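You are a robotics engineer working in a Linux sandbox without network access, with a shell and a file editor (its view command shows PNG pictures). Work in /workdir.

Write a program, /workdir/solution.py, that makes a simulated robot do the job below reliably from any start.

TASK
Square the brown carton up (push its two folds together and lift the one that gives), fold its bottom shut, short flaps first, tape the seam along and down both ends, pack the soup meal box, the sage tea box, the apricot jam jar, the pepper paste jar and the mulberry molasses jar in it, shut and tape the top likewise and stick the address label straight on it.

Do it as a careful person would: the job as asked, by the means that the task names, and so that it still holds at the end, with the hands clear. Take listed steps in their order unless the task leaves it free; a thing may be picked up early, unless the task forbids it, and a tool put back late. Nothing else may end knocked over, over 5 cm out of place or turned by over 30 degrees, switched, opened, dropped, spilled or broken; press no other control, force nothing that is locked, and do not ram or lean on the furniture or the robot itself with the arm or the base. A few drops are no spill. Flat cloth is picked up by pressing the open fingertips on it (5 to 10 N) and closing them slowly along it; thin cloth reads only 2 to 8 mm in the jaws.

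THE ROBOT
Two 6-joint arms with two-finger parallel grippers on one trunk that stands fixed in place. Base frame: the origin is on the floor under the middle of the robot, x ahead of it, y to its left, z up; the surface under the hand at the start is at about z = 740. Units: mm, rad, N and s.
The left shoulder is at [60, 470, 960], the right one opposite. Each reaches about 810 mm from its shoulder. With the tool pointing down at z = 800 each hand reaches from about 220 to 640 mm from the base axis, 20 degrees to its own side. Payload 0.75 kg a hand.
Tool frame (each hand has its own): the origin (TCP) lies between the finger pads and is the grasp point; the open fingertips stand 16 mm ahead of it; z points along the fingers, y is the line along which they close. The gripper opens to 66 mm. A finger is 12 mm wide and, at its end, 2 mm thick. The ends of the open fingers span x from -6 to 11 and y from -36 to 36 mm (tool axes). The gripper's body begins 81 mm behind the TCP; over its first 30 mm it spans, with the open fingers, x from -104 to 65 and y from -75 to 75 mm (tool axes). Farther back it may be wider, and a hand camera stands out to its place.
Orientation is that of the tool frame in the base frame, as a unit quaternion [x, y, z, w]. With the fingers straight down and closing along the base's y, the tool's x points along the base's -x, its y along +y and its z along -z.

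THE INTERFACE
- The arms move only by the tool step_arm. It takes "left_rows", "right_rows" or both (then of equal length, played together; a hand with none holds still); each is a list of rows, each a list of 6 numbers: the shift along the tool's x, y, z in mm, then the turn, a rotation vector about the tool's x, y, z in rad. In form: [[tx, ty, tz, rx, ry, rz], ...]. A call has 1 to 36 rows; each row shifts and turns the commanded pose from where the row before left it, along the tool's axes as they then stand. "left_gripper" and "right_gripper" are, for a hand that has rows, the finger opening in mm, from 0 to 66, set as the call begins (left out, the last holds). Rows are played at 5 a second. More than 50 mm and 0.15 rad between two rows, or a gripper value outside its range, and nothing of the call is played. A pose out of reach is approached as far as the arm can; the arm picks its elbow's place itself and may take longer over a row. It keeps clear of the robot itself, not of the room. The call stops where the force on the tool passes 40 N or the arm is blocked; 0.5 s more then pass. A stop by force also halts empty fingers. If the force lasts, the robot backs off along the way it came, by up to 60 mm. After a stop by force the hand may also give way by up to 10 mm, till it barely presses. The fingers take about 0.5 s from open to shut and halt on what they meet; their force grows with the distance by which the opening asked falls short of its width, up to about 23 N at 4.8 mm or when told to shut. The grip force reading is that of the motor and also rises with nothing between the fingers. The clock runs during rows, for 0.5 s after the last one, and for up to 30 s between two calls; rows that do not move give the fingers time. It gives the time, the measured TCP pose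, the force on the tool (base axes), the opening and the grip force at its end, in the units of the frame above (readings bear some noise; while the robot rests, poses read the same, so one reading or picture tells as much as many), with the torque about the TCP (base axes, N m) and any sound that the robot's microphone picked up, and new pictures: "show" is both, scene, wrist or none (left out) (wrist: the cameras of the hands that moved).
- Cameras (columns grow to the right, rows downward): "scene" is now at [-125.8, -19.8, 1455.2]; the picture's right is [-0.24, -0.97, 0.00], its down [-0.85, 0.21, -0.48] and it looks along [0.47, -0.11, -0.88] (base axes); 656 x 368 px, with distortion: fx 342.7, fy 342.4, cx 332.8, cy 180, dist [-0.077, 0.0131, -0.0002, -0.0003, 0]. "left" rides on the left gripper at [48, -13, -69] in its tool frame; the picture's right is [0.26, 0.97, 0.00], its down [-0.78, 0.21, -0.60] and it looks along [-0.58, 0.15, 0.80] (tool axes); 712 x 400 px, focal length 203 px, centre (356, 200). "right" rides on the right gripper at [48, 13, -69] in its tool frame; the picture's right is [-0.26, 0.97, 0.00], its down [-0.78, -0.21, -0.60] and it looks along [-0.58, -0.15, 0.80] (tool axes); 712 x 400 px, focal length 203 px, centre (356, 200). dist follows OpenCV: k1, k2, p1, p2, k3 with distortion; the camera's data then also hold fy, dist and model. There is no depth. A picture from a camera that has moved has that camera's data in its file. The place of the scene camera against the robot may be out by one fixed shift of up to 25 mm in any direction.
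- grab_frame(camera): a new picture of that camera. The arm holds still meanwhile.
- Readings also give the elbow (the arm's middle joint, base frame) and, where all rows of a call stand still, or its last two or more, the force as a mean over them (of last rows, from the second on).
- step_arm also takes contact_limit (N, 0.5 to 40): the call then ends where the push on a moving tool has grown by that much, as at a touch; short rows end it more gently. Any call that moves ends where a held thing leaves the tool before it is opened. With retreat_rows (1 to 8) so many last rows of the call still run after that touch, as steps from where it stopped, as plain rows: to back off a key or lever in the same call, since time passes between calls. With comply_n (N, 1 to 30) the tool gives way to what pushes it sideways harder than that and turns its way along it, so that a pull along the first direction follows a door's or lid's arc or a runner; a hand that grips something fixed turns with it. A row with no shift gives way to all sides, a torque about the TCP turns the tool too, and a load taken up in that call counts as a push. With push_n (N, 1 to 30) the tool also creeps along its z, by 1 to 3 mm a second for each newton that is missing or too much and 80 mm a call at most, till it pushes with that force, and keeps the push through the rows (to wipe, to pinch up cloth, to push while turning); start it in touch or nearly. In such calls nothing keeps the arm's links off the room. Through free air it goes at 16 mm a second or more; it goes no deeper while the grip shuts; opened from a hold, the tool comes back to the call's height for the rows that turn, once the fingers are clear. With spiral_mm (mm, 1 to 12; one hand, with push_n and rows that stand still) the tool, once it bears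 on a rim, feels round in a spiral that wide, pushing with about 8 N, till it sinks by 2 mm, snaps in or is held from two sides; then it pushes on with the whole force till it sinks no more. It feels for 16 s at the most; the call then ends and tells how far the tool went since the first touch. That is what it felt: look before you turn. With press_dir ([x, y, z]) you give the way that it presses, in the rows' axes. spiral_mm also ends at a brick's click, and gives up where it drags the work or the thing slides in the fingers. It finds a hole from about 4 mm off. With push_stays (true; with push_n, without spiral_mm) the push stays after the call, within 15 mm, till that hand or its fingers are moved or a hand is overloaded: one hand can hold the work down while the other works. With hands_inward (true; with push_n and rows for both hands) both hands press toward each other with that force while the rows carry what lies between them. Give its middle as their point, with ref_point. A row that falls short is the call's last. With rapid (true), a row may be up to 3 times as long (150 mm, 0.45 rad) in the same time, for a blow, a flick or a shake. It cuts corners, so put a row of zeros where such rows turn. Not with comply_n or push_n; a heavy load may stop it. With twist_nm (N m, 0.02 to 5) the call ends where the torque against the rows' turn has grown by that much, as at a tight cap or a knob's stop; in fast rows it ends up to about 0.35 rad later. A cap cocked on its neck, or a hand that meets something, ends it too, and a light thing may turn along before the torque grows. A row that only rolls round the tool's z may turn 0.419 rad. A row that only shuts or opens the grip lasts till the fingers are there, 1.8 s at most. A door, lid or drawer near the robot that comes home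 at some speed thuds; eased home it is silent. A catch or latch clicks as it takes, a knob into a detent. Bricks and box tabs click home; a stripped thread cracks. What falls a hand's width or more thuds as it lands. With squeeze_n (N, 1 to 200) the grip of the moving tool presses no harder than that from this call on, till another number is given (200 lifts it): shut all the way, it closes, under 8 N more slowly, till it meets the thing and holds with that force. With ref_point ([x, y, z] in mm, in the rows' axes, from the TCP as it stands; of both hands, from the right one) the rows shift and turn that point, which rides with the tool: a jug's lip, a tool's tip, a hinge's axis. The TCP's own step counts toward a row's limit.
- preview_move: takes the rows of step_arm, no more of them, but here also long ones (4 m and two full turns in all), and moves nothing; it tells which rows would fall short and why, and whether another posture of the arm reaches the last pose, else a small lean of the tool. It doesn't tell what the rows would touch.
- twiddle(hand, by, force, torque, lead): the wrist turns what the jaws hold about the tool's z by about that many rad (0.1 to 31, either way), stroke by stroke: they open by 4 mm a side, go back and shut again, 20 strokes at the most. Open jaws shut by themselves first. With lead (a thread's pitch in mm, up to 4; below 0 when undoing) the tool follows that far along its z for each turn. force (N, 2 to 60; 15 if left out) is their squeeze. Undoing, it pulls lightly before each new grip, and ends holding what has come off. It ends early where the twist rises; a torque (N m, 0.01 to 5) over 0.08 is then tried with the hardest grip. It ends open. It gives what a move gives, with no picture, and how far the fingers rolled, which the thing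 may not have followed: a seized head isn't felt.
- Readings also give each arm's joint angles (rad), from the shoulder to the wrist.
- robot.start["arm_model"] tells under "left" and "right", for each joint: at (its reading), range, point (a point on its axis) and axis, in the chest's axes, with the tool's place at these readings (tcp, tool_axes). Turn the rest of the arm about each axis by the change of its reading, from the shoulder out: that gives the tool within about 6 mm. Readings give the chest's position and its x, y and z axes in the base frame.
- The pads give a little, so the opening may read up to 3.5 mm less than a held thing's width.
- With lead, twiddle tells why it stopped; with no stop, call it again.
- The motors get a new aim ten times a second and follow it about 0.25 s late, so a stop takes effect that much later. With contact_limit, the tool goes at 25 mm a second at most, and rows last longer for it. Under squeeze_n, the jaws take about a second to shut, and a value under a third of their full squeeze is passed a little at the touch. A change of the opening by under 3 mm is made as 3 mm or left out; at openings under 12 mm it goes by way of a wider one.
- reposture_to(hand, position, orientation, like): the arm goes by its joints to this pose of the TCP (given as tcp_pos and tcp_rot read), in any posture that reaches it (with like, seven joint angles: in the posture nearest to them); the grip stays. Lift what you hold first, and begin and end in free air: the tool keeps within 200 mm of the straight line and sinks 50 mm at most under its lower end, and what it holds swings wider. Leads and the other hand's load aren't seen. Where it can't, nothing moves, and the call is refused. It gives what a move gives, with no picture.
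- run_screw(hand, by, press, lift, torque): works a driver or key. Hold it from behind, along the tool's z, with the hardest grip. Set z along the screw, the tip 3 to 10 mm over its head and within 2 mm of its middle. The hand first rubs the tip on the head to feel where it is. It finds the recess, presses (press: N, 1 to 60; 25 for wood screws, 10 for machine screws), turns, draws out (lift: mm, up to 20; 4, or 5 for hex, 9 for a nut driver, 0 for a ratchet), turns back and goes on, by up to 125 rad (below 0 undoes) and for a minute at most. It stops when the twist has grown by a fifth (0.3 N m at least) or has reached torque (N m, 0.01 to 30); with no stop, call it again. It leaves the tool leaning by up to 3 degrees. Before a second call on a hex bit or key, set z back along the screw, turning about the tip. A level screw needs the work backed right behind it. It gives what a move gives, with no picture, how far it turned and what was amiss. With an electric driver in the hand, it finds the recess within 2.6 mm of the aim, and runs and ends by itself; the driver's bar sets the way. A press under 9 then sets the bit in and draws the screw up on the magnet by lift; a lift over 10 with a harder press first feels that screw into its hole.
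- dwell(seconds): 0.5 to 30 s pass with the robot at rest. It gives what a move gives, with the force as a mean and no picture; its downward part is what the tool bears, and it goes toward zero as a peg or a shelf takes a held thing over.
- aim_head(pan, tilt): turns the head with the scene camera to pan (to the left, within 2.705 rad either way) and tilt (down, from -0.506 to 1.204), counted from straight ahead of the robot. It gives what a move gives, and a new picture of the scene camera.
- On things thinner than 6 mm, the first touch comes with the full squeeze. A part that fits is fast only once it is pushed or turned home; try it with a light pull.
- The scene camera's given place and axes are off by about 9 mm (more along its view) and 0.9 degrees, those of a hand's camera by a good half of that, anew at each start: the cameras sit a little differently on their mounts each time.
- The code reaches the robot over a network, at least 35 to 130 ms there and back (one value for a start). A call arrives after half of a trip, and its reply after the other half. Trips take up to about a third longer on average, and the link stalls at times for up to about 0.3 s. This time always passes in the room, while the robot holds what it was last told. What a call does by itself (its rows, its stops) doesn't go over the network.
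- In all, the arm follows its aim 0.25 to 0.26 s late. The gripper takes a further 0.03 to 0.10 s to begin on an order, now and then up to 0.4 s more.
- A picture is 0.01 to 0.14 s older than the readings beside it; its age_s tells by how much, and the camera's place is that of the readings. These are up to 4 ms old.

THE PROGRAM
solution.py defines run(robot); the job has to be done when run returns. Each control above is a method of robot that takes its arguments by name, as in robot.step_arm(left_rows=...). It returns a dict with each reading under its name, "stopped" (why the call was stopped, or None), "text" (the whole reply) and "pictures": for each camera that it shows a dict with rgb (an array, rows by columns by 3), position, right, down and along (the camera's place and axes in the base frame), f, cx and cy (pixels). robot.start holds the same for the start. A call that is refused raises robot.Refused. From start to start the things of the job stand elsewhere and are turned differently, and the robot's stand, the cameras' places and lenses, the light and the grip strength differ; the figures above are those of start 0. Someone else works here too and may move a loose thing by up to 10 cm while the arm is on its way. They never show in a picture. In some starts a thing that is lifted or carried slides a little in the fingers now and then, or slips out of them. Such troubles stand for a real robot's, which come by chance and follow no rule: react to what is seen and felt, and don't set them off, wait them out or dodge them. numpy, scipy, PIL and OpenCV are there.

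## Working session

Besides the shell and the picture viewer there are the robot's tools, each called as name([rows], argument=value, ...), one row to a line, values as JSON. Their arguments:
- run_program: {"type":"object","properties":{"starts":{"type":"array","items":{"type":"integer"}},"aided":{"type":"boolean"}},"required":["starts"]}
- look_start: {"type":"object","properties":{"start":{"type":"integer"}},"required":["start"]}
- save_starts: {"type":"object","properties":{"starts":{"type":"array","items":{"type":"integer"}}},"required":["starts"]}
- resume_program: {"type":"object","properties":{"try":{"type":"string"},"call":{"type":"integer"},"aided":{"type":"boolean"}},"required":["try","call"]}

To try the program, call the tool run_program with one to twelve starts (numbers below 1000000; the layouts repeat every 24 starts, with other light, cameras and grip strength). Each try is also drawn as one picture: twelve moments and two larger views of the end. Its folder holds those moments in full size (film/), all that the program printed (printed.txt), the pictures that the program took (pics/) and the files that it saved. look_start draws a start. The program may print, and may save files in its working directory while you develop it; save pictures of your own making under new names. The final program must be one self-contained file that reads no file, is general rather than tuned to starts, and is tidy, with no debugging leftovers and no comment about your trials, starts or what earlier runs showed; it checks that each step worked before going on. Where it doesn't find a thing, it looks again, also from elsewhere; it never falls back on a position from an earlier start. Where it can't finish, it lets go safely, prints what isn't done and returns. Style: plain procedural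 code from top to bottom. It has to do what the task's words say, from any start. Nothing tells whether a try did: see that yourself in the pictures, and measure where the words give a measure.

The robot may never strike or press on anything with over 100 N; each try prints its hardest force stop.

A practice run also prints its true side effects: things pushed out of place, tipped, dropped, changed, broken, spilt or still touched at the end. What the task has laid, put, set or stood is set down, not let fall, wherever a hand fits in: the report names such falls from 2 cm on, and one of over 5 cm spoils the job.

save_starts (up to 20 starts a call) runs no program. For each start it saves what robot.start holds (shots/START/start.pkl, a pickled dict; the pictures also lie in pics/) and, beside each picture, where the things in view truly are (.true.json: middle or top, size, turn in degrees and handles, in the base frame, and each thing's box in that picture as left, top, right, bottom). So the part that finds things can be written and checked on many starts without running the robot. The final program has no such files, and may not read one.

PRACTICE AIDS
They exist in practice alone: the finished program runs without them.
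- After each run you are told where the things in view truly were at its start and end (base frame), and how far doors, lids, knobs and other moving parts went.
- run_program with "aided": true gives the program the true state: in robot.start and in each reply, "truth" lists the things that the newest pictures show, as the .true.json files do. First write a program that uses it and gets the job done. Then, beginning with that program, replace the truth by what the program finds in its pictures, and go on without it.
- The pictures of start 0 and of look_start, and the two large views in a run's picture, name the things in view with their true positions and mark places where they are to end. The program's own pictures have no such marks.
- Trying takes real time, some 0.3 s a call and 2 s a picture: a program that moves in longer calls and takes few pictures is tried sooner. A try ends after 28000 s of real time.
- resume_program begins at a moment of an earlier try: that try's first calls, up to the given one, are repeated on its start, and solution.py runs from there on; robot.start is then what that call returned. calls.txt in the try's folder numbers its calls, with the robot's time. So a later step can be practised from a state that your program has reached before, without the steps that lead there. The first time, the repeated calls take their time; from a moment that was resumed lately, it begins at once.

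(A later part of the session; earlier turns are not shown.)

run_program(starts=[108,109,110,111,112,113,114,115,116,117,118,119])

```text
start 108: the program ran to its end; ended at 1324 s after 635 calls; force stops 0; side effects: none; picture: runs/201_start108/film.png
truly, at the start (base frame, mm): brown carton middle [430.0, -223.0, 742.0], turned -91.0 degrees; soup meal box middle [451.0, -33.0, 754.0], turned 159.0 degrees; brown carton inside top [386.0, -222.0, 818.0], turned -91.0 degrees; sage tea box middle [456.0, 110.0, 753.0], turned 160.0 degrees; apricot jam jar middle [351.0, -38.0, 770.0], turned 0.0 degrees; pepper paste jar middle [353.0, 60.0, 770.0], turned -68.0 degrees; mulberry molasses jar middle [355.0, 193.0, 770.0], turned -38.0 degrees; address label middle [607.0, 32.0, 815.0], turned -100.0 degrees; brown carton left bottom flap middle [346.0, -186.0, 748.0], turned to 0.0 degrees (shut 90.0, open 0.0); brown carton front bottom flap middle [341.0, -222.0, 742.0], turned to 0.0 degrees (shut 90.0, open 0.0); brown carton left wall middle [431.0, -188.0, 748.0], turned to 2.0 degrees (shut 90.0, open 0.0); brown carton back bottom flap middle [339.0, -371.0, 751.0], turned to 0.0 degrees (shut 90.0, open 0.0); label feeder middle [632.0, 27.0, 777.0], turned -100.0 degrees; brown carton left top flap middle [516.0, -189.0, 748.0], turned to 0.0 degrees (shut 90.0, open 0.0); brown carton back wall middle [428.0, -373.0, 751.0], turned to 178.0 degrees (shut 90.0, open 0.0); brown carton front top flap middle [519.0, -224.0, 742.0], turned to 0.0 degrees (shut 90.0, open 0.0)
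truly, at the end (base frame, mm): brown carton middle [439.0, -170.0, 792.0], turned -89.0 degrees; address label middle [395.0, -168.0, 845.0], turned -180.0 degrees; brown carton right top flap middle [363.0, -245.0, 839.0], turned to 90.0 degrees (shut 90.0, open 0.0); brown carton right wall middle [364.0, -283.0, 792.0], turned to 89.1 degrees (shut 90.0, open 0.0); red tape gun middle [472.0, -607.0, 769.0], turned 9.0 degrees; brown carton back top flap middle [324.0, -173.0, 843.0], turned to 90.3 degrees (shut 90.0, open 0.0)
truly, parts that move: brown carton left bottom flap turns from 90 (shut) to 0 (open) degrees: 0 at the start, 0 to 109.2 on the way, 89.7 at the end; brown carton front bottom flap turns from 90 (shut) to 0 (open) degrees: 0 at the start, 0 to 90.3 on the way, 90 at the end; brown carton left wall turns from 90 (shut) to 0 (open) degrees: 2 at the start, 2 to 135.1 on the way, 89.1 at the end; brown carton back bottom flap turns from 90 (shut) to 0 (open) degrees: 0 at the start, -16.9 to 90.3 on the way, 90 at the end; brown carton left top flap turns from 90 (shut) to 0 (open) degrees: 0 at the start, -104.4 to 106.4 on the way, 90 at the end; brown carton back wall turns from 90 (shut) to 0 (open) degrees: 178 at the start, 45 to 178 on the way, 90.9 at the end; brown carton front top flap turns from 90 (shut) to 0 (open) degrees: 0 at the start, -105.2 to 90.3 on the way, 90.3 at the end; brown carton back top flap turns from 90 (shut) to 0 (open) degrees: 0 at the start, -94.7 to 90.3 on the way, 90.3 at the end
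The carton is taped at both ends, packed and labelled.

start 109: the program ran to its end; ended at 1275 s after 581 calls; force stops 0; side effects: none; picture: runs/201_start109/film.png
truly, at the start (base frame, mm): brown carton middle [381.0, -163.0, 742.0], turned -88.0 degrees; soup meal box middle [513.0, 206.0, 754.0], turned -94.0 degrees; brown carton inside top [336.0, -164.0, 818.0], turned -88.0 degrees; sage tea box middle [403.0, 199.0, 753.0], turned -73.0 degrees; apricot jam jar middle [299.0, 64.0, 770.0], turned 104.0 degrees; pepper paste jar middle [299.0, 212.0, 770.0], turned 31.0 degrees; mulberry molasses jar middle [366.0, 370.0, 770.0], turned -12.0 degrees; address label middle [522.0, 71.0, 815.0], turned -115.0 degrees; brown carton left wall middle [380.0, -127.0, 748.0], turned to 2.0 degrees (shut 90.0, open 0.0); brown carton left bottom flap middle [295.0, -130.0, 748.0], turned to 0.0 degrees (shut 90.0, open 0.0); brown carton front bottom flap middle [292.0, -166.0, 742.0], turned to 0.0 degrees (shut 90.0, open 0.0); brown carton left top flap middle [465.0, -124.0, 748.0], turned to 0.0 degrees (shut 90.0, open 0.0); brown carton front top flap middle [470.0, -159.0, 742.0], turned to 0.0 degrees (shut 90.0, open 0.0); brown carton back wall middle [386.0, -312.0, 751.0], turned to 178.0 degrees (shut 90.0, open 0.0); brown carton back bottom flap middle [298.0, -316.0, 751.0], turned to 0.0 degrees (shut 90.0, open 0.0); label feeder middle [545.0, 60.0, 777.0], turned -115.0 degrees
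truly, at the end (base frame, mm): brown carton middle [426.0, -170.0, 792.0], turned -86.0 degrees; address label middle [383.0, -173.0, 845.0], turned -176.0 degrees; red tape gun middle [411.0, -510.0, 769.0], turned 10.0 degrees; brown carton right top flap middle [355.0, -250.0, 839.0], turned to 90.0 degrees (shut 90.0, open 0.0); brown carton right wall middle [358.0, -288.0, 792.0], turned to 89.8 degrees (shut 90.0, open 0.0); brown carton back top flap middle [311.0, -179.0, 843.0], turned to 90.3 degrees (shut 90.0, open 0.0)
truly, parts that move: brown carton left wall turns from 90 (shut) to 0 (open) degrees: 2 at the start, 2 to 135 on the way, 89.8 at the end; brown carton left bottom flap turns from 90 (shut) to 0 (open) degrees: 0 at the start, 0 to 109.4 on the way, 89.7 at the end; brown carton front bottom flap turns from 90 (shut) to 0 (open) degrees: 0 at the start, -0.3 to 90.3 on the way, 90 at the end; brown carton left top flap turns from 90 (shut) to 0 (open) degrees: 0 at the start, -104.9 to 109.6 on the way, 90 at the end; brown carton front top flap turns from 90 (shut) to 0 (open) degrees: 0 at the start, -100.2 to 90.3 on the way, 90.3 at the end; brown carton back wall turns from 90 (shut) to 0 (open) degrees: 178 at the start, 45 to 178 on the way, 90.2 at the end; brown carton back bottom flap turns from 90 (shut) to 0 (open) degrees: 0 at the start, -16.6 to 90.3 on the way, 90 at the end; brown carton back top flap turns from 90 (shut) to 0 (open) degrees: 0 at the start, -96 to 90.3 on the way, 90.3 at the end
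The carton is taped at both ends, packed and labelled.

start 110: the program ran to its end; ended at 1402 s after 657 calls; force stops 0; side effects: none; picture: runs/201_start110/film.png
truly, at the start (base frame, mm): brown carton middle [438.0, -266.0, 742.0], turned -70.0 degrees; soup meal box middle [443.0, -70.0, 754.0], turned -4.0 degrees; brown carton inside top [396.0, -281.0, 818.0], turned -70.0 degrees; sage tea box middle [420.0, 81.0, 753.0], turned 11.0 degrees; apricot jam jar middle [321.0, -96.0, 770.0], turned -81.0 degrees; pepper paste jar middle [320.0, 182.0, 770.0], turned 177.0 degrees; mulberry molasses jar middle [325.0, -11.0, 770.0], turned -1.0 degrees; address label middle [582.0, -34.0, 815.0], turned -75.0 degrees; brown carton front bottom flap middle [354.0, -296.0, 742.0], turned to 0.0 degrees (shut 90.0, open 0.0); brown carton left bottom flap middle [346.0, -261.0, 748.0], turned to 0.0 degrees (shut 90.0, open 0.0); brown carton back bottom flap middle [405.0, -437.0, 751.0], turned to 0.0 degrees (shut 90.0, open 0.0); brown carton left wall middle [426.0, -233.0, 748.0], turned to 2.0 degrees (shut 90.0, open 0.0); brown carton back wall middle [489.0, -406.0, 751.0], turned to 178.0 degrees (shut 90.0, open 0.0); brown carton left top flap middle [506.0, -204.0, 748.0], turned to 0.0 degrees (shut 90.0, open 0.0); brown carton front top flap middle [521.0, -235.0, 742.0], turned to 0.0 degrees (shut 90.0, open 0.0); brown carton back top flap middle [572.0, -376.0, 751.0], turned to 0.0 degrees (shut 90.0, open 0.0)
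truly, at the end (base frame, mm): brown carton middle [427.0, -116.0, 792.0], turned -89.0 degrees; address label middle [380.0, -114.0, 845.0], turned 180.0 degrees; red tape gun middle [478.0, -660.0, 769.0], turned 10.0 degrees; brown carton right wall middle [352.0, -229.0, 792.0], turned to 89.8 degrees (shut 90.0, open 0.0); brown carton right top flap middle [351.0, -191.0, 839.0], turned to 90.0 degrees (shut 90.0, open 0.0)
truly, parts that move: brown carton front bottom flap turns from 90 (shut) to 0 (open) degrees: 0 at the start, 0 to 90.3 on the way, 90 at the end; brown carton left bottom flap turns from 90 (shut) to 0 (open) degrees: 0 at the start, 0 to 108.4 on the way, 89.7 at the end; brown carton back bottom flap turns from 90 (shut) to 0 (open) degrees: 0 at the start, -16.9 to 90.3 on the way, 90 at the end; brown carton left wall turns from 90 (shut) to 0 (open) degrees: 2 at the start, 2 to 135.1 on the way, 89.8 at the end; brown carton back wall turns from 90 (shut) to 0 (open) degrees: 178 at the start, 45 to 178 on the way, 90.2 at the end; brown carton left top flap turns from 90 (shut) to 0 (open) degrees: 0 at the start, -104.1 to 108.7 on the way, 90 at the end; brown carton front top flap turns from 90 (shut) to 0 (open) degrees: 0 at the start, -96.5 to 90.3 on the way, 90.2 at the end; brown carton back top flap turns from 90 (shut) to 0 (open) degrees: 0 at the start, -95.4 to 90.3 on the way, 90.3 at the end
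The carton is taped at both ends, packed and labelled.

start 111: the program ran to its end; ended at 1258 s after 580 calls; force stops 0; side effects: none; picture: runs/201_start111/film.png
truly, at the start (base frame, mm): brown carton middle [420.0, -145.0, 742.0], turned -80.0 degrees; soup meal box middle [479.0, 44.0, 754.0], turned -67.0 degrees; brown carton inside top [376.0, -153.0, 818.0], turned -80.0 degrees; sage tea box middle [452.0, 201.0, 753.0], turned -68.0 degrees; apricot jam jar middle [327.0, 89.0, 770.0], turned 146.0 degrees; pepper paste jar middle [338.0, 180.0, 770.0], turned -163.0 degrees; mulberry molasses jar middle [319.0, 300.0, 770.0], turned 32.0 degrees; address label middle [611.0, 30.0, 815.0], turned -95.0 degrees; brown carton left bottom flap middle [330.0, -125.0, 748.0], turned to 0.0 degrees (shut 90.0, open 0.0); brown carton front bottom flap middle [332.0, -160.0, 742.0], turned to 0.0 degrees (shut 90.0, open 0.0); brown carton left wall middle [414.0, -110.0, 748.0], turned to 2.0 degrees (shut 90.0, open 0.0); brown carton left top flap middle [497.0, -95.0, 748.0], turned to 0.0 degrees (shut 90.0, open 0.0); brown carton back bottom flap middle [359.0, -308.0, 751.0], turned to 0.0 degrees (shut 90.0, open 0.0); brown carton front top flap middle [507.0, -129.0, 742.0], turned to 0.0 degrees (shut 90.0, open 0.0); brown carton back wall middle [446.0, -292.0, 751.0], turned to 178.0 degrees (shut 90.0, open 0.0); label feeder middle [637.0, 28.0, 777.0], turned -95.0 degrees
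truly, at the end (base frame, mm): brown carton middle [433.0, -179.0, 792.0], turned -89.0 degrees; address label middle [387.0, -179.0, 845.0], turned -178.0 degrees; brown carton right top flap middle [357.0, -254.0, 839.0], turned to 90.0 degrees (shut 90.0, open 0.0); brown carton right wall middle [358.0, -292.0, 792.0], turned to 89.6 degrees (shut 90.0, open 0.0); red tape gun middle [469.0, -561.0, 769.0], turned 10.0 degrees; brown carton back top flap middle [318.0, -182.0, 843.0], turned to 90.3 degrees (shut 90.0, open 0.0)
truly, parts that move: brown carton left bottom flap turns from 90 (shut) to 0 (open) degrees: 0 at the start, 0 to 109.9 on the way, 89.7 at the end; brown carton front bottom flap turns from 90 (shut) to 0 (open) degrees: 0 at the start, 0 to 90.3 on the way, 90 at the end; brown carton left wall turns from 90 (shut) to 0 (open) degrees: 2 at the start, 2 to 135.1 on the way, 89.6 at the end; brown carton left top flap turns from 90 (shut) to 0 (open) degrees: 0 at the start, -104.7 to 109.8 on the way, 90 at the end; brown carton back bottom flap turns from 90 (shut) to 0 (open) degrees: 0 at the start, -17.4 to 90.3 on the way, 90 at the end; brown carton front top flap turns from 90 (shut) to 0 (open) degrees: 0 at the start, -103.1 to 90.3 on the way, 90.3 at the end; brown carton back wall turns from 90 (shut) to 0 (open) degrees: 178 at the start, 45 to 178 on the way, 90.4 at the end; brown carton back top flap turns from 90 (shut) to 0 (open) degrees: 0 at the start, -95.8 to 90.3 on the way, 90.3 at the end
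The carton is taped at both ends, packed and labelled.

start 112: the program ran to its end; ended at 1365 s after 666 calls; force stops 0; side effects: none; picture: runs/201_start112/film.png
truly, at the start (base frame, mm): brown carton middle [445.0, -275.0, 742.0], turned -90.0 degrees; soup meal box middle [455.0, -85.0, 754.0], turned -90.0 degrees; brown carton inside top [400.0, -275.0, 818.0], turned -90.0 degrees; sage tea box middle [452.0, 31.0, 753.0], turned 57.0 degrees; apricot jam jar middle [340.0, -100.0, 770.0], turned -90.0 degrees; pepper paste jar middle [334.0, 30.0, 770.0], turned -124.0 degrees; mulberry molasses jar middle [317.0, 144.0, 770.0], turned 124.0 degrees; address label middle [570.0, -65.0, 815.0], turned -90.0 degrees; brown carton left bottom flap middle [360.0, -240.0, 748.0], turned to 0.0 degrees (shut 90.0, open 0.0); brown carton front bottom flap middle [356.0, -275.0, 742.0], turned to 0.0 degrees (shut 90.0, open 0.0); label feeder middle [596.0, -65.0, 777.0], turned -90.0 degrees; brown carton left wall middle [445.0, -240.0, 748.0], turned to 2.0 degrees (shut 90.0, open 0.0); brown carton back bottom flap middle [356.0, -425.0, 751.0], turned to 0.0 degrees (shut 90.0, open 0.0); brown carton left top flap middle [530.0, -240.0, 748.0], turned to 0.0 degrees (shut 90.0, open 0.0); brown carton back wall middle [445.0, -425.0, 751.0], turned to 178.0 degrees (shut 90.0, open 0.0); brown carton front top flap middle [534.0, -275.0, 742.0], turned to 0.0 degrees (shut 90.0, open 0.0)
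truly, at the end (base frame, mm): brown carton middle [425.0, -181.0, 792.0], turned -91.0 degrees; address label middle [379.0, -177.0, 845.0], turned 178.0 degrees; brown carton right top flap middle [346.0, -253.0, 839.0], turned to 90.0 degrees (shut 90.0, open 0.0); brown carton right wall middle [346.0, -291.0, 792.0], turned to 89.4 degrees (shut 90.0, open 0.0); red tape gun middle [469.0, -660.0, 769.0], turned 11.0 degrees; brown carton back top flap middle [310.0, -179.0, 843.0], turned to 90.3 degrees (shut 90.0, open 0.0)
truly, parts that move: brown carton left bottom flap turns from 90 (shut) to 0 (open) degrees: 0 at the start, 0 to 107.1 on the way, 89.7 at the end; brown carton front bottom flap turns from 90 (shut) to 0 (open) degrees: 0 at the start, -0.8 to 90.3 on the way, 90 at the end; brown carton left wall turns from 90 (shut) to 0 (open) degrees: 2 at the start, 2 to 135.1 on the way, 89.4 at the end; brown carton back bottom flap turns from 90 (shut) to 0 (open) degrees: 0 at the start, -16.4 to 90.3 on the way, 90 at the end; brown carton left top flap turns from 90 (shut) to 0 (open) degrees: 0 at the start, -102.7 to 104.9 on the way, 90 at the end; brown carton back wall turns from 90 (shut) to 0 (open) degrees: 178 at the start, 45 to 178 on the way, 90.6 at the end; brown carton front top flap turns from 90 (shut) to 0 (open) degrees: 0 at the start, -98.6 to 90.3 on the way, 90.3 at the end; brown carton back top flap turns from 90 (shut) to 0 (open) degrees: 0 at the start, -94 to 90.3 on the way, 90.3 at the end
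The carton is taped at both ends, packed and labelled.

start 113: the program ran to its end; ended at 1328 s after 626 calls; force stops 0; side effects: none; picture: runs/201_start113/film.png
truly, at the start (base frame, mm): brown carton middle [396.0, -187.0, 742.0], turned -74.0 degrees; soup meal box middle [455.0, -17.0, 754.0], turned -94.0 degrees; brown carton inside top [354.0, -199.0, 818.0], turned -74.0 degrees; sage tea box middle [491.0, 217.0, 753.0], turned -124.0 degrees; apricot jam jar middle [416.0, 60.0, 770.0], turned -9.0 degrees; pepper paste jar middle [331.0, 73.0, 770.0], turned -13.0 degrees; mulberry molasses jar middle [314.0, 212.0, 770.0], turned -123.0 degrees; address label middle [584.0, 28.0, 815.0], turned -83.0 degrees; label feeder middle [610.0, 31.0, 777.0], turned -83.0 degrees; brown carton left bottom flap middle [305.0, -177.0, 748.0], turned to 0.0 degrees (shut 90.0, open 0.0); brown carton front bottom flap middle [311.0, -211.0, 742.0], turned to 0.0 degrees (shut 90.0, open 0.0); brown carton left wall middle [387.0, -153.0, 748.0], turned to 2.0 degrees (shut 90.0, open 0.0); brown carton left top flap middle [469.0, -130.0, 748.0], turned to 0.0 degrees (shut 90.0, open 0.0); brown carton front top flap middle [482.0, -163.0, 742.0], turned to 0.0 degrees (shut 90.0, open 0.0); brown carton back bottom flap middle [352.0, -356.0, 751.0], turned to 0.0 degrees (shut 90.0, open 0.0); brown carton back wall middle [437.0, -331.0, 751.0], turned to 178.0 degrees (shut 90.0, open 0.0)
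truly, at the end (base frame, mm): brown carton middle [432.0, -175.0, 792.0], turned -90.0 degrees; address label middle [384.0, -171.0, 845.0], turned -179.0 degrees; brown carton right top flap middle [356.0, -250.0, 839.0], turned to 90.0 degrees (shut 90.0, open 0.0); brown carton right wall middle [356.0, -288.0, 792.0], turned to 89.6 degrees (shut 90.0, open 0.0); red tape gun middle [471.0, -557.0, 769.0], turned 9.0 degrees; brown carton back top flap middle [317.0, -177.0, 843.0], turned to 90.3 degrees (shut 90.0, open 0.0)
truly, parts that move: brown carton left bottom flap turns from 90 (shut) to 0 (open) degrees: 0 at the start, 0 to 109.9 on the way, 89.7 at the end; brown carton front bottom flap turns from 90 (shut) to 0 (open) degrees: 0 at the start, 0 to 90.3 on the way, 90 at the end; brown carton left wall turns from 90 (shut) to 0 (open) degrees: 2 at the start, 2 to 135.1 on the way, 89.6 at the end; brown carton left top flap turns from 90 (shut) to 0 (open) degrees: 0 at the start, -105.5 to 108.4 on the way, 90 at the end; brown carton front top flap turns from 90 (shut) to 0 (open) degrees: 0 at the start, -99.4 to 90.3 on the way, 90.3 at the end; brown carton back bottom flap turns from 90 (shut) to 0 (open) degrees: 0 at the start, -17.3 to 90.3 on the way, 90 at the end; brown carton back wall turns from 90 (shut) to 0 (open) degrees: 178 at the start, 45 to 178 on the way, 90.4 at the end; brown carton back top flap turns from 90 (shut) to 0 (open) degrees: 0 at the start, -95.6 to 90.3 on the way, 90.3 at the end
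The carton is taped at both ends, packed and labelled.

start 114: the program ran to its end; ended at 1285 s after 593 calls; force stops 0; side effects: none; picture: runs/201_start114/film.png
truly, at the start (base frame, mm): brown carton middle [395.0, -182.0, 742.0], turned -78.0 degrees; soup meal box middle [349.0, 20.0, 754.0], turned -1.0 degrees; brown carton inside top [351.0, -191.0, 818.0], turned -78.0 degrees; sage tea box middle [445.0, 80.0, 753.0], turned -177.0 degrees; apricot jam jar middle [382.0, 211.0, 770.0], turned -7.0 degrees; pepper paste jar middle [322.0, 120.0, 770.0], turned 82.0 degrees; mulberry molasses jar middle [529.0, 247.0, 770.0], turned -139.0 degrees; address label middle [566.0, 114.0, 815.0], turned -96.0 degrees; brown carton left bottom flap middle [305.0, -165.0, 748.0], turned to 0.0 degrees (shut 90.0, open 0.0); brown carton left wall middle [388.0, -147.0, 748.0], turned to 2.0 degrees (shut 90.0, open 0.0); brown carton front bottom flap middle [308.0, -200.0, 742.0], turned to 0.0 degrees (shut 90.0, open 0.0); brown carton left top flap middle [471.0, -130.0, 748.0], turned to 0.0 degrees (shut 90.0, open 0.0); brown carton front top flap middle [482.0, -163.0, 742.0], turned to 0.0 degrees (shut 90.0, open 0.0); brown carton back bottom flap middle [338.0, -346.0, 751.0], turned to 0.0 degrees (shut 90.0, open 0.0); brown carton back wall middle [425.0, -328.0, 751.0], turned to 178.0 degrees (shut 90.0, open 0.0); label feeder middle [592.0, 111.0, 777.0], turned -96.0 degrees
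truly, at the end (base frame, mm): brown carton middle [427.0, -182.0, 792.0], turned -91.0 degrees; address label middle [381.0, -177.0, 845.0], turned 180.0 degrees; brown carton right top flap middle [349.0, -254.0, 839.0], turned to 90.0 degrees (shut 90.0, open 0.0); brown carton right wall middle [348.0, -293.0, 792.0], turned to 89.8 degrees (shut 90.0, open 0.0); red tape gun middle [472.0, -557.0, 769.0], turned 10.0 degrees; brown carton back top flap middle [311.0, -180.0, 843.0], turned to 90.3 degrees (shut 90.0, open 0.0)
truly, parts that move: brown carton left bottom flap turns from 90 (shut) to 0 (open) degrees: 0 at the start, 0 to 108.9 on the way, 89.7 at the end; brown carton left wall turns from 90 (shut) to 0 (open) degrees: 2 at the start, 2 to 135.1 on the way, 89.8 at the end; brown carton front bottom flap turns from 90 (shut) to 0 (open) degrees: 0 at the start, 0 to 90.3 on the way, 90 at the end; brown carton left top flap turns from 90 (shut) to 0 (open) degrees: 0 at the start, -104.6 to 109.6 on the way, 90 at the end; brown carton front top flap turns from 90 (shut) to 0 (open) degrees: 0 at the start, -101.1 to 90.3 on the way, 90.3 at the end; brown carton back bottom flap turns from 90 (shut) to 0 (open) degrees: 0 at the start, -16.4 to 90.3 on the way, 90 at the end; brown carton back wall turns from 90 (shut) to 0 (open) degrees: 178 at the start, 45 to 178 on the way, 90.2 at the end; brown carton back top flap turns from 90 (shut) to 0 (open) degrees: 0 at the start, -97.9 to 90.3 on the way, 90.3 at the end
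The carton is taped at both ends, packed and labelled.

start 115: the program ran to its end; ended at 1192 s after 563 calls; force stops 0; side effects: none; picture: runs/201_start115/film.png
truly, at the start (base frame, mm): brown carton middle [495.0, -125.0, 742.0], turned -90.0 degrees; soup meal box middle [505.0, 65.0, 754.0], turned -90.0 degrees; brown carton inside top [450.0, -125.0, 818.0], turned -90.0 degrees; sage tea box middle [505.0, 160.0, 753.0], turned -90.0 degrees; apricot jam jar middle [485.0, 268.0, 770.0], turned -165.0 degrees; pepper paste jar middle [391.0, 302.0, 770.0], turned 99.0 degrees; mulberry molasses jar middle [393.0, 145.0, 770.0], turned 110.0 degrees; address label middle [620.0, 85.0, 815.0], turned -90.0 degrees; brown carton left bottom flap middle [410.0, -90.0, 748.0], turned to 0.0 degrees (shut 90.0, open 0.0); brown carton front bottom flap middle [406.0, -125.0, 742.0], turned to 0.0 degrees (shut 90.0, open 0.0); brown carton left wall middle [495.0, -90.0, 748.0], turned to 2.0 degrees (shut 90.0, open 0.0); brown carton back bottom flap middle [406.0, -275.0, 751.0], turned to 0.0 degrees (shut 90.0, open 0.0); brown carton back wall middle [495.0, -275.0, 751.0], turned to 178.0 degrees (shut 90.0, open 0.0); brown carton left top flap middle [580.0, -90.0, 748.0], turned to 0.0 degrees (shut 90.0, open 0.0); brown carton front top flap middle [584.0, -125.0, 742.0], turned to 0.0 degrees (shut 90.0, open 0.0); brown carton back top flap middle [584.0, -275.0, 751.0], turned to 0.0 degrees (shut 90.0, open 0.0)
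truly, at the end (base frame, mm): brown carton middle [447.0, -183.0, 792.0], turned -91.0 degrees; address label middle [400.0, -179.0, 845.0], turned 179.0 degrees; brown carton right top flap middle [369.0, -256.0, 839.0], turned to 90.0 degrees (shut 90.0, open 0.0); brown carton right wall middle [368.0, -294.0, 792.0], turned to 89.5 degrees (shut 90.0, open 0.0); brown carton back top flap middle [331.0, -182.0, 843.0], turned to 90.3 degrees (shut 90.0, open 0.0); red tape gun middle [516.0, -507.0, 769.0], turned 10.0 degrees
truly, parts that move: brown carton left bottom flap turns from 90 (shut) to 0 (open) degrees: 0 at the start, 0 to 101.9 on the way, 89.7 at the end; brown carton front bottom flap turns from 90 (shut) to 0 (open) degrees: 0 at the start, 0 to 90.3 on the way, 90 at the end; brown carton left wall turns from 90 (shut) to 0 (open) degrees: 2 at the start, 2 to 135.1 on the way, 89.5 at the end; brown carton back bottom flap turns from 90 (shut) to 0 (open) degrees: 0 at the start, -15.4 to 90.3 on the way, 90.1 at the end; brown carton back wall turns from 90 (shut) to 0 (open) degrees: 178 at the start, 45 to 178 on the way, 90.5 at the end; brown carton left top flap turns from 90 (shut) to 0 (open) degrees: 0 at the start, -102.4 to 103.3 on the way, 90 at the end; brown carton front top flap turns from 90 (shut) to 0 (open) degrees: 0 at the start, -98.2 to 90.3 on the way, 90.3 at the end; brown carton back top flap turns from 90 (shut) to 0 (open) degrees: 0 at the start, -93.7 to 90.3 on the way, 90.3 at the end
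The carton is taped at both ends, packed and labelled.

start 116: the program ran to its end; ended at 1241 s after 576 calls; force stops 0; side effects: none; picture: runs/201_start116/film.png
truly, at the start (base frame, mm): brown carton middle [386.0, -220.0, 742.0], turned -91.0 degrees; soup meal box middle [338.0, 251.0, 754.0], turned -36.0 degrees; brown carton inside top [341.0, -218.0, 818.0], turned -91.0 degrees; sage tea box middle [463.0, 78.0, 753.0], turned -18.0 degrees; apricot jam jar middle [356.0, 90.0, 770.0], turned 138.0 degrees; pepper paste jar middle [448.0, 243.0, 770.0], turned 30.0 degrees; mulberry molasses jar middle [441.0, -17.0, 770.0], turned -18.0 degrees; address label middle [594.0, 52.0, 815.0], turned -79.0 degrees; brown carton left wall middle [387.0, -184.0, 748.0], turned to 2.0 degrees (shut 90.0, open 0.0); brown carton left bottom flap middle [302.0, -182.0, 748.0], turned to 0.0 degrees (shut 90.0, open 0.0); brown carton front bottom flap middle [297.0, -217.0, 742.0], turned to 0.0 degrees (shut 90.0, open 0.0); brown carton left top flap middle [471.0, -187.0, 748.0], turned to 0.0 degrees (shut 90.0, open 0.0); brown carton front top flap middle [475.0, -222.0, 742.0], turned to 0.0 degrees (shut 90.0, open 0.0); brown carton back wall middle [382.0, -369.0, 751.0], turned to 178.0 degrees (shut 90.0, open 0.0); brown carton back bottom flap middle [293.0, -367.0, 751.0], turned to 0.0 degrees (shut 90.0, open 0.0); label feeder middle [619.0, 57.0, 777.0], turned -79.0 degrees
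truly, at the end (base frame, mm): brown carton middle [426.0, -183.0, 792.0], turned -90.0 degrees; address label middle [379.0, -182.0, 845.0], turned 179.0 degrees; brown carton right top flap middle [349.0, -257.0, 839.0], turned to 90.0 degrees (shut 90.0, open 0.0); brown carton right wall middle [348.0, -295.0, 792.0], turned to 89.7 degrees (shut 90.0, open 0.0); red tape gun middle [469.0, -556.0, 769.0], turned 10.0 degrees; brown carton back top flap middle [310.0, -183.0, 843.0], turned to 90.3 degrees (shut 90.0, open 0.0)
truly, parts that move: brown carton left wall turns from 90 (shut) to 0 (open) degrees: 2 at the start, 2 to 135.1 on the way, 89.7 at the end; brown carton left bottom flap turns from 90 (shut) to 0 (open) degrees: 0 at the start, 0 to 110 on the way, 89.7 at the end; brown carton front bottom flap turns from 90 (shut) to 0 (open) degrees: 0 at the start, -12.6 to 90.3 on the way, 90 at the end; brown carton left top flap turns from 90 (shut) to 0 (open) degrees: 0 at the start, -104.3 to 109.8 on the way, 90 at the end; brown carton front top flap turns from 90 (shut) to 0 (open) degrees: 0 at the start, -99.2 to 90.3 on the way, 90.3 at the end; brown carton back wall turns from 90 (shut) to 0 (open) degrees: 178 at the start, 45 to 178 on the way, 90.3 at the end; brown carton back bottom flap turns from 90 (shut) to 0 (open) degrees: 0 at the start, -16.5 to 90.3 on the way, 90 at the end; brown carton back top flap turns from 90 (shut) to 0 (open) degrees: 0 at the start, -97.5 to 90.3 on the way, 90.3 at the end
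The carton is taped at both ends, packed and labelled.

start 117: the program ran to its end; ended at 1257 s after 607 calls; force stops 0; side effects: none; picture: runs/201_start117/film.png
truly, at the start (base frame, mm): brown carton middle [395.0, -225.0, 742.0], turned -90.0 degrees; soup meal box middle [373.0, -59.0, 754.0], turned 178.0 degrees; brown carton inside top [350.0, -225.0, 818.0], turned -90.0 degrees; sage tea box middle [429.0, 146.0, 753.0], turned -164.0 degrees; apricot jam jar middle [270.0, -71.0, 770.0], turned 64.0 degrees; pepper paste jar middle [282.0, 28.0, 770.0], turned 77.0 degrees; mulberry molasses jar middle [312.0, 205.0, 770.0], turned -59.0 degrees; address label middle [520.0, -15.0, 815.0], turned -90.0 degrees; brown carton left bottom flap middle [310.0, -190.0, 748.0], turned to 0.0 degrees (shut 90.0, open 0.0); brown carton front bottom flap middle [306.0, -225.0, 742.0], turned to 0.0 degrees (shut 90.0, open 0.0); brown carton left wall middle [395.0, -190.0, 748.0], turned to 2.0 degrees (shut 90.0, open 0.0); label feeder middle [546.0, -15.0, 777.0], turned -90.0 degrees; brown carton back bottom flap middle [306.0, -375.0, 751.0], turned to 0.0 degrees (shut 90.0, open 0.0); brown carton back wall middle [395.0, -375.0, 751.0], turned to 178.0 degrees (shut 90.0, open 0.0); brown carton left top flap middle [480.0, -190.0, 748.0], turned to 0.0 degrees (shut 90.0, open 0.0); brown carton front top flap middle [484.0, -225.0, 742.0], turned to 0.0 degrees (shut 90.0, open 0.0)
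truly, at the end (base frame, mm): brown carton middle [427.0, -186.0, 792.0], turned -91.0 degrees; address label middle [382.0, -182.0, 845.0], turned 180.0 degrees; red tape gun middle [419.0, -608.0, 769.0], turned 10.0 degrees; brown carton right top flap middle [350.0, -260.0, 839.0], turned to 90.0 degrees (shut 90.0, open 0.0); brown carton right wall middle [349.0, -298.0, 792.0], turned to 89.5 degrees (shut 90.0, open 0.0); brown carton back top flap middle [312.0, -186.0, 843.0], turned to 90.3 degrees (shut 90.0, open 0.0)
truly, parts that move: brown carton left bottom flap turns from 90 (shut) to 0 (open) degrees: 0 at the start, 0 to 108.6 on the way, 89.7 at the end; brown carton front bottom flap turns from 90 (shut) to 0 (open) degrees: 0 at the start, -0.5 to 90.3 on the way, 90 at the end; brown carton left wall turns from 90 (shut) to 0 (open) degrees: 2 at the start, 2 to 135.1 on the way, 89.5 at the end; brown carton back bottom flap turns from 90 (shut) to 0 (open) degrees: 0 at the start, -16.4 to 90.3 on the way, 90 at the end; brown carton back wall turns from 90 (shut) to 0 (open) degrees: 178 at the start, 45 to 178 on the way, 90.5 at the end; brown carton left top flap turns from 90 (shut) to 0 (open) degrees: 0 at the start, -104.1 to 109 on the way, 90 at the end; brown carton front top flap turns from 90 (shut) to 0 (open) degrees: 0 at the start, -105.2 to 90.3 on the way, 90.3 at the end; brown carton back top flap turns from 90 (shut) to 0 (open) degrees: 0 at the start, -95.4 to 90.3 on the way, 90.3 at the end
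The carton is taped at both ends, packed and labelled.

start 118: the program ran to its end; ended at 1238 s after 574 calls; force stops 0; side effects: none; picture: runs/201_start118/film.png
truly, at the start (base frame, mm): brown carton middle [405.0, -170.0, 742.0], turned -88.0 degrees; soup meal box middle [458.0, 21.0, 754.0], turned -102.0 degrees; brown carton inside top [361.0, -172.0, 818.0], turned -88.0 degrees; sage tea box middle [413.0, 133.0, 753.0], turned -87.0 degrees; apricot jam jar middle [359.0, 46.0, 770.0], turned 60.0 degrees; pepper paste jar middle [481.0, 221.0, 770.0], turned -142.0 degrees; mulberry molasses jar middle [320.0, 155.0, 770.0], turned 24.0 degrees; address label middle [581.0, 79.0, 815.0], turned -82.0 degrees; brown carton left bottom flap middle [319.0, -138.0, 748.0], turned to 0.0 degrees (shut 90.0, open 0.0); brown carton front bottom flap middle [317.0, -173.0, 742.0], turned to 0.0 degrees (shut 90.0, open 0.0); brown carton left wall middle [404.0, -135.0, 748.0], turned to 2.0 degrees (shut 90.0, open 0.0); label feeder middle [607.0, 83.0, 777.0], turned -82.0 degrees; brown carton back bottom flap middle [322.0, -323.0, 751.0], turned to 0.0 degrees (shut 90.0, open 0.0); brown carton back wall middle [411.0, -320.0, 751.0], turned to 178.0 degrees (shut 90.0, open 0.0); brown carton left top flap middle [489.0, -132.0, 748.0], turned to 0.0 degrees (shut 90.0, open 0.0); brown carton front top flap middle [494.0, -167.0, 742.0], turned to 0.0 degrees (shut 90.0, open 0.0)
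truly, at the end (base frame, mm): brown carton middle [425.0, -171.0, 792.0], turned -90.0 degrees; address label middle [378.0, -166.0, 845.0], turned 180.0 degrees; brown carton right top flap middle [348.0, -245.0, 839.0], turned to 90.0 degrees (shut 90.0, open 0.0); brown carton right wall middle [348.0, -283.0, 792.0], turned to 90.0 degrees (shut 90.0, open 0.0); red tape gun middle [474.0, -555.0, 769.0], turned 10.0 degrees; brown carton back top flap middle [309.0, -171.0, 843.0], turned to 90.3 degrees (shut 90.0, open 0.0)
truly, parts that move: brown carton left bottom flap turns from 90 (shut) to 0 (open) degrees: 0 at the start, 0 to 108.2 on the way, 89.7 at the end; brown carton front bottom flap turns from 90 (shut) to 0 (open) degrees: 0 at the start, -1.1 to 90.3 on the way, 90 at the end; brown carton left wall turns from 90 (shut) to 0 (open) degrees: 2 at the start, 2 to 135.1 on the way, 90 at the end; brown carton back bottom flap turns from 90 (shut) to 0 (open) degrees: 0 at the start, -15.9 to 90.3 on the way, 90 at the end; brown carton back wall turns from 90 (shut) to 0 (open) degrees: 178 at the start, 45 to 178 on the way, 90 at the end; brown carton left top flap turns from 90 (shut) to 0 (open) degrees: 0 at the start, -105 to 109 on the way, 90 at the end; brown carton front top flap turns from 90 (shut) to 0 (open) degrees: 0 at the start, -95.9 to 90.3 on the way, 90.3 at the end; brown carton back top flap turns from 90 (shut) to 0 (open) degrees: 0 at the start, -96.3 to 90.3 on the way, 90.3 at the end
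The carton is taped at both ends, packed and labelled.

start 119: the program ran to its end; ended at 1316 s after 610 calls; force stops 0; side effects: none; picture: runs/201_start119/film.png
truly, at the start (base frame, mm): brown carton middle [483.0, -194.0, 742.0], turned -96.0 degrees; soup meal box middle [422.0, -6.0, 754.0], turned 88.0 degrees; brown carton inside top [439.0, -189.0, 818.0], turned -96.0 degrees; sage tea box middle [459.0, 109.0, 753.0], turned 6.0 degrees; apricot jam jar middle [343.0, 150.0, 770.0], turned -119.0 degrees; pepper paste jar middle [313.0, 21.0, 770.0], turned -40.0 degrees; mulberry molasses jar middle [438.0, 252.0, 770.0], turned 179.0 degrees; address label middle [579.0, 24.0, 815.0], turned -69.0 degrees; brown carton back wall middle [467.0, -343.0, 751.0], turned to 178.0 degrees (shut 90.0, open 0.0); brown carton back bottom flap middle [379.0, -333.0, 751.0], turned to 0.0 degrees (shut 90.0, open 0.0); brown carton back top flap middle [556.0, -352.0, 751.0], turned to 0.0 degrees (shut 90.0, open 0.0); brown carton left wall middle [487.0, -159.0, 748.0], turned to 2.0 degrees (shut 90.0, open 0.0); brown carton front bottom flap middle [395.0, -184.0, 742.0], turned to 0.0 degrees (shut 90.0, open 0.0); brown carton front top flap middle [572.0, -203.0, 742.0], turned to 0.0 degrees (shut 90.0, open 0.0); brown carton left bottom flap middle [403.0, -150.0, 748.0], turned to 0.0 degrees (shut 90.0, open 0.0); brown carton left top flap middle [572.0, -168.0, 748.0], turned to 0.0 degrees (shut 90.0, open 0.0)
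truly, at the end (base frame, mm): address label middle [376.0, -93.0, 845.0], turned 177.0 degrees; red tape gun middle [471.0, -558.0, 769.0], turned 9.0 degrees
truly, parts that move: brown carton back wall turns from 90 (shut) to 0 (open) degrees: 178 at the start, 45 to 178 on the way, 90.2 at the end; brown carton back bottom flap turns from 90 (shut) to 0 (open) degrees: 0 at the start, -16.5 to 90.3 on the way, 90 at the end; brown carton back top flap turns from 90 (shut) to 0 (open) degrees: 0 at the start, -94.8 to 90.3 on the way, 90.3 at the end; brown carton left wall turns from 90 (shut) to 0 (open) degrees: 2 at the start, 2 to 135.1 on the way, 89.8 at the end; brown carton front bottom flap turns from 90 (shut) to 0 (open) degrees: 0 at the start, 0 to 90.3 on the way, 90 at the end; brown carton front top flap turns from 90 (shut) to 0 (open) degrees: 0 at the start, -100.3 to 90.3 on the way, 90.3 at the end; brown carton left bottom flap turns from 90 (shut) to 0 (open) degrees: 0 at the start, 0 to 108.3 on the way, 89.7 at the end; brown carton left top flap turns from 90 (shut) to 0 (open) degrees: 0 at the start, -103 to 107.7 on the way, 90 at the end
The carton is taped at both ends, packed and labelled.
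```

```bash
cd /workdir; cmp solution.py tmp/solution_v7.py && cmp solution.py runs/201_start108/solution.py && echo same; ls runs/201_start108/film; ls runs/201_start108/pics | grep png | tr '\n' ' '; python3 - <<'E'
import cv2,numpy as np
ims=[]
for s in range(108,120):
    a=cv2.imread(f'/workdir/runs/201_start{s}/film/'+sorted(__import__('os').listdir(f'/workdir/runs/201_start{s}/film'))[-1])
    c=cv2.resize(a[70:290,200:520],(480,330),interpolation=cv2.INTER_CUBIC); cv2.putText(c,str(s),(4,18),0,0.6,(0,0,255),2); ims.append(c)
cv2.imwrite('/workdir/tmp/m.png',np.vstack([np.hstack(ims[i:i+4]) for i in (0,4,8)]))
E
```

```text
same
00_0s.png
01_148s.png
02_285s.png
03_548s.png
04_689s.png
05_843s.png
06_877s.png
07_933s.png
08_1057s.png
09_1201s.png
10_1266s.png
11_1324s.png
000_left.png 000_right.png 000_scene.png 003_scene.png 004_scene.png 007_left.png 011_left.png 014_left.png 018_left.png 021_left.png 025_left.png 028_left.png 033_right.png 037_right.png 042_right.png 045_right.png 049_right.png 052_right.png 056_right.png 058_scene.png 062_left.png 077_scene.png 082_left.png 100_scene.png 104_left.png 119_scene.png 123_left.png 137_scene.png 140_right.png 154_scene.png 158_left.png 172_scene.png 175_scene.png 193_scene.png 211_scene.png 235_scene.png 246_scene.png 282_scene.png 283_scene.png 287_right.png 297_right.png 298_scene.png 303_scene.png 307_right.png 311_right.png 322_right.png 327_right.png 333_right.png 342_right.png 350_scene.png 351_scene.png 355_left.png 360_right.png 362_scene.png 363_scene.png 376_scene.png 386_scene.png 404_scene.png 408_left.png 421_scene.png 422_scene.png 423_scene.png 427_left.png 440_scene.png 441_scene.png 442_scene.png 446_left.png 461_scene.png 462_scene.png 463_scene.png 467_left.png 482_scene.png 483_scene.png 484_scene.png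 488_left.png 501_scene.png 502_scene.png 503_scene.png 510_scene.png 511_scene.png 522_scene.png 556_scene.png 557_scene.png 561_right.png 571_right.png 572_scene.png 577_scene.png 581_right.png 585_right.png 595_right.png 605_right.png 612_scene.png 613_scene.png 617_left.png 622_right.png 624_scene.png 625_scene.png 626_scene.png 630_left.png 646_right.png 679_scene.png 680_scene.png 
```

```bash
cd /workdir; cat src/g_tape.py src/i_label.py
```

```text
# ---------------------------------------------------------------- taping

def gun_aim(rim, along, height, lean, across=0, give=0, force=(0, 0)):
    """The right hand's aim that has the roller at a place by the seam, pushing to the right and up with a force.

    along counts from the carton's middle to the right, and the handle leans that way. Under load the gun
    leans by up to 8 degrees more or less than the hand: that is give.
    """
    frame, (middle, axes) = rot_z(state.carton[2]), gun_seat(*state.gun)
    turned = rot_x(-give)
    roller = turned @ (middle + axes @ ROLLER)
    tool = frame @ rot_x(lean) @ rot_y(90) @ (turned @ axes).T
    pose = tip_at(placed(vec(state.seam_ahead + across, -along, rim + height), *state.carton), tool, roller)
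    if lean < 20 and not reachable('right', [raised(pose, 5)], room=0):
        return gun_aim(rim, along, height, lean + 1, across, give, force)
    return pressing('right', pose, frame @ vec(0, -force[0], force[1]), roller)


def hold_pose(rim, angle=90, off=6, radius=30):
    """The left hand's pose with its fingertips on the near flap."""
    left = np.clip(np.linalg.norm(state.carton[:2] - shoulder('left')[:2]) - 695, 45, 75)
    return flap_aim('left', rim, NEAR, angle, radius, facing(-38, 50), off, shift=(0, left, 0), tip=(0, 20, 16))


def hold_shut(rim, angle):
    """Press the near flap down from this angle with the left hand, which also keeps the carton in place."""
    travel('left', backed(hold_pose(rim, angle, 25), 70))
    set_grip('left', 40)
    go('left', hold_pose(rim, angle, 25), step=15)
    hold = hold_pose(rim)
    go('left', [pressing('left', hold_pose(rim, a), vec(0, 0, -2)) for a in np.linspace(angle, 90, 5)]
       + [pressing('left', hold, vec(0, 0, -18))], step=5)
    return hold


def lift_off(hold):
    go('left', [raised(hold, 10), backed(raised(hold, 25), 70)], step=15)
    park('left')


def lead_gun(rim, hold, *stages, step=6):
    """Move the gun while the left hand, at hold, presses the carton down and bears the push on its ends."""
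    pushes = [stage[5][0] if len(stage) > 5 else 0 for stage in stages]
    holds = [pressing('left', hold, rot_z(state.carton[2]) @ vec(0, 0.7 * push, -18)) for push in pushes]
    state.sounds = ''
    move_gun([gun_aim(rim, *stage) for stage in stages], holds, step=step, turn=0.04)
    return state.sounds


def line_up(rim, hold, far, *stages):
    """Take the gun through free air, and see where it then hangs by the carton, whose far flap has this angle."""
    lead_gun(rim, hold, *stages, step=12)
    measure_gun(placed(carton_faces(rim, (90, 90, far, 90), SHUT if rim == TOP_RIM else OPEN, 0), *state.carton))


def tape_seam(rim):
    """Roll the tape up the left end, along the seam and down the right end, and cut it there."""
    _, angles = locate_carton(rim, FOLDED)
    hold = hold_shut(rim, angles[NEAR])
    locate_carton(rim, vec(90, 90, angles[FAR], 90))
    lead_gun(rim, hold, (150, 110, 30, 25), (-100, 100, 35, 25), (-150, 70, 35, 10), (-150, 0, 22), step=22)
    for across, push in ((-3, 5.5), (-9, 7), (3, 7)):
        line_up(rim, hold, angles[FAR], (-142, -42, 11))
        if 'rip' in lead_gun(rim, hold, (-138, -42, 10, across), *[(-125, -42, 8, across, 6, (push, 0))] * 4,
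                             (-125, -4, 12, across, 6, (5.5, 0)), (-138, 0, 16, across, 2)):
            break
    line_up(rim, hold, angles[FAR], (-134, 35, 22, 10), (-130, 76, 26, 22))
    lead_gun(rim, hold, (-98, 76, 26, 22), *((-98, 14 + 76 * cos(a), 26, 76 - 76 * sin(a)) for a in (52, 65, 78, 90)))
    lead_gun(rim, hold, (-98, 15, 26, -2, 5, (0, -7)))
    lead_gun(rim, hold, (0, 15, 26, -4, 6, (1.5, -7)), (104, 15, 44, -7, 6, (1.5, -7)))
    middle = hold_pose(rim, radius=90, off=9)
    go('left', [raised(hold, 12), raised(middle, 12), middle], step=8)
    hold, depth = middle, -50 if rim == BOTTOM_RIM else -46
    lead_gun(rim, hold, (104, 15, 44, -7, 6, (0, -7)))
    lead_gun(rim, hold, (108, 20, 48, -7, 2), (142, 14, 55, -7))
    for across in (-7, -13, -1):
        line_up(rim, hold, 90, (142, -13, 55))
        if 'rip' in lead_gun(rim, hold, (138, -13, 55, across), *[(125, -13, 55, across, -6, (-5.5, 0))] * 2,
                             *((125, height, 55, across, -6, (-7, 0)) for height in (-35, depth))):
            break
        lead_gun(rim, hold, (142, depth, 55))
    for lean in (47, 42, 38, 34, 30, 26):
        if lead_gun(rim, hold, (125, depth, lean, across, -6, (-6, 0))).strip().endswith('snap'):
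            break
    lead_gun(rim, hold, (150, depth, lean, across, -3), (200, 80, 25), step=15)
    lift_off(hold)


def end_view(hand, rim):
    """A picture of the end wall on a hand's side."""
    s = SIDE[hand]
    target = placed(vec(0, 113 * s, rim - 30), *state.carton)
    poses = [looking(hand, target + vec(x, y * s, z), target, vec(0, -s, 1))
             for z in (110, 150, 200) for y in (150, 120) for x in (-30, -70)]
    travel(hand, next((pose for pose in poses if reachable(hand, [pose]) and clearance(hull(pose)) > 15), poses[-1]))
    set_grip(hand, 66)
    view = look(hand)
    park(hand)
    return view


def is_taped(rim):
    """Whether the cameras see tape all along the seam and down both ends."""
    def covers(view, start, end):
        line = np.linspace(start, end, int(np.linalg.norm(vec(*start) - end) / 5) + 1)
        spots = placed(np.array([line + vec(x, 0, 0) for x in (-10, 0, 10)]), *state.carton)
        taped = shows(colours(view, project(view, spots)), TAPE).any(0)
        note('      taped', ''.join('.#'[int(t)] for t in taped))
        return np.convolve(taped, np.ones(3), 'valid').all()

    locate_carton(rim, SHUT)
    return covers(look(), (0, -110, rim + 4), (0, 110, rim + 4)) and all(
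        covers(end_view(hand, rim), (0, 114 * s, rim - 3), (0, 114 * s, rim - 58)) for hand, s in SIDE.items())


def tape(rim):
    """Tape the carton's upper end and lay the gun back."""
    taped = False
    for _ in range(6):
        try:
            straighten_carton(rim, FOLDED)
            take_gun()
            if not taped:
                tape_seam(rim)
            put_gun_back()
            if is_taped(rim):
                return straighten_carton(rim, FOLDED)
            taped = False
        except Dropped:
            retrieve_gun(rim)
            taped = is_taped(rim)
    raise Trouble('the tape does not stick')


# ---------------------------------------------------------------- the label

LID_LEVEL = TOP_RIM + 4
# The label as it hangs from the fingers, about the middle of its held end.
HANGING = np.array([[(xa, -38.5, za), (xb, -38.5, zb), (xb, 38.5, zb), (xa, 38.5, za)]
                    for (xa, za), (xb, zb) in itertools.pairwise(((0, 0), (35, -14), (68, -33), (100, -54)))])


def label_goal():
    """Where the label belongs: lengthwise on the far half of the top."""
    return vec(*placed(vec(29, 0, 0), *state.carton)[:2], state.carton[2] - 90)


def label_grip(place, height, askew, dip=0):
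    """The left hand's pose at the near end of a label whose far end is where it would be if it lay flat at place."""
    frame = rot_z(place[2]) @ rot_y(dip)
    end = placed(vec(57 - np.sqrt(114 ** 2 - np.clip(height - LID_LEVEL, 0, 54) ** 2), 0, height), *place)
    return tip_at(end + 13 * frame[:, 0], frame @ facing(askew, 75, -90))


def take_label():
    """Pinch the end of the label that stands out from its feeder and peel it off; tells how askew it is held."""
    def way(place, askew):
        return [shifted(label_grip(place, TABLE + 76, askew), rot_z(place[2]) @ vec(-back, 0, up))
                for back, up in ((55, 70), (25, 0), (0, 0), (3, 20), (15, 45), (50, 140))]

    def room(askew):
        if not reachable('left', way(was, askew), posture, 0.06):
            return -100
        return min(8, *(clearance(hull(pose, 36), ['label']) for pose in way(was, askew))) + 0.01 * askew

    posture = vec(1.1, 0.8, 1.6, 1.2, -1, 0.7)
    for _ in range(5):
        was = find_anywhere('label', find_label)
        askew = max(range(-10, -56, -5), key=room)
        if askew < -35 and state.carton[1] > -230:  # the carton is in the hand's way
            slide_carton(['left'], TOP_RIM, -290, SHUT)
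            continue
        travel('left', way(was, askew)[0], posture)
        set_grip('left', 66)
        place = find_label(look('left'))
        if place is not None and (np.abs(place - was) < (15, 15, 6)).all():
            _, before, at, *peel = way(place, askew)
            go('left', before, step=12, grip=36)
            settle('left')
            go('left', at, step=5)
            set_grip('left', 0)
            go('left', peel, step=5)
            return askew
        park('left')
    raise Trouble('the label cannot be taken')


def lay_label(askew):
    """Hold the label over its place, line it up by the right hand's camera and lower it; tells if it was in hand."""
    def model(figures):
        x, y, yaw, height, twist = figures
        return [(view, placed(HANGING @ rot_x(twist).T + vec(-43, 0, LID_LEVEL + height), x, y, yaw), PAPER)]

    def in_reach(shift):
        place = label_goal() + vec(8, shift - 8, -3)
        return reachable('left', [label_grip(place, LID_LEVEL + height, askew, 8) for height in (6, 120)], room=0.03)

    if not in_reach(0):
        park('left')
        slide_carton(['right'], TOP_RIM, state.carton[1] + 15 + next(filter(in_reach, range(20, 380, 20)), 380), SHUT)
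    goal = aim = label_goal()
    travel('left', label_grip(aim, LID_LEVEL + 120, askew))
    above = vec(*goal[:2], LID_LEVEL + 45)
    travel('right', looking('right', above + vec(0, -50, 190), above, vec(0, -1, 0)))
    set_grip('right', 66)
    for _ in range(4):
        go('left', label_grip(aim, LID_LEVEL + 72, askew), step=6)
        settle('left')
        view = look('right')
        seen, share = max((fit(model, (*goal + vec(0, 0, turn), 76, -0.26 * askew), (15, 15, 10, 4, 4), (18, 9, 4, 3))
                           for turn in (0, -15, 15)), key=lambda result: result[1])
        note('hanging', seen[:3] - goal, seen[3:], share)
        if share < 0.4:
            return False
        aim = aim - (seen[:3] - goal)
        if (np.abs(seen[:3] - goal) < (4, 6, 2)).all():
            break
    stages = (54, 0), (40, 0), (25, 3), (15, 6), (6, 8)
    go('left', [label_grip(aim, LID_LEVEL + height, askew, dip) for height, dip in stages], step=3)
    return True


def press_label():
    """Dab the label down with the right hand, let the left one slip out from under it, and rub it all over."""
    def aim(along, height=0, force=0):
        pose = tip_at(placed(vec(along, 0, LID_LEVEL + height), *goal), facing(goal[2] + 180, 35))
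        return pressing('right', pose, vec(0, 0, -force))

    def dab(*spots):
        go('right', [aim(along, *stage) for along in spots for stage in ((18,), (0,), (0, 8), (0, 8), (18,))][:-1], step=5)

    goal = label_goal()
    travel('right', aim(45, 60))
    set_grip('right', 40)
    dab(45, 15, -15)
    pose, away = state.aim['left'], -rot_z(goal[2])[:, 0]
    go('left', raised(pose, 6), step=3, grip=14, wait=3)
    go('left', [shifted(pose, back * away + vec(0, 0, up)) for back, up in ((12, 8), (40, 12))], step=2)
    go('left', shifted(pose, 70 * away + vec(0, 0, 80)), step=15)
    go('right', aim(-15, 18), step=6)
    dab(-33, -49)
    hold = hold_shut(TOP_RIM, 90)
    for width, end in itertools.product((16, 42), (1, -1)):  # any wider, and a fingertip would be on the seam
        go('right', raised(pose_now('right'), 15), step=10)
        go('right', aim(-10 * end, 18), step=10, grip=width)
        go('right', [aim(-10 * end), aim(-10 * end, 0, 5), aim(56 * end, 0, 5)], step=5)
    go('right', raised(pose_now('right'), 70), step=10)
    lift_off(hold)
    park('right')


def stick_label():
    locate_carton(TOP_RIM, SHUT)
    for _ in range(3):
        if lay_label(take_label()):
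            break
        park('right', 'left')
    else:
        raise Trouble('the label does not stay in the fingers')
    press_label()
    locate_carton(TOP_RIM, SHUT)
    view, goal = look(), label_goal()
    seen, share = fit(lambda f: [(view, placed(LABEL + vec(0, 0, LID_LEVEL - LABEL[0, 0, 2]), *f), PAPER)],
                      goal, (12, 12, 8), (10, 6, 3))
    note('label', seen - goal, share)
    if share < 0.5 or (np.abs(seen - goal) > (15, 40, 7)).any():
        raise Trouble('the label does not sit straight on the top')
```

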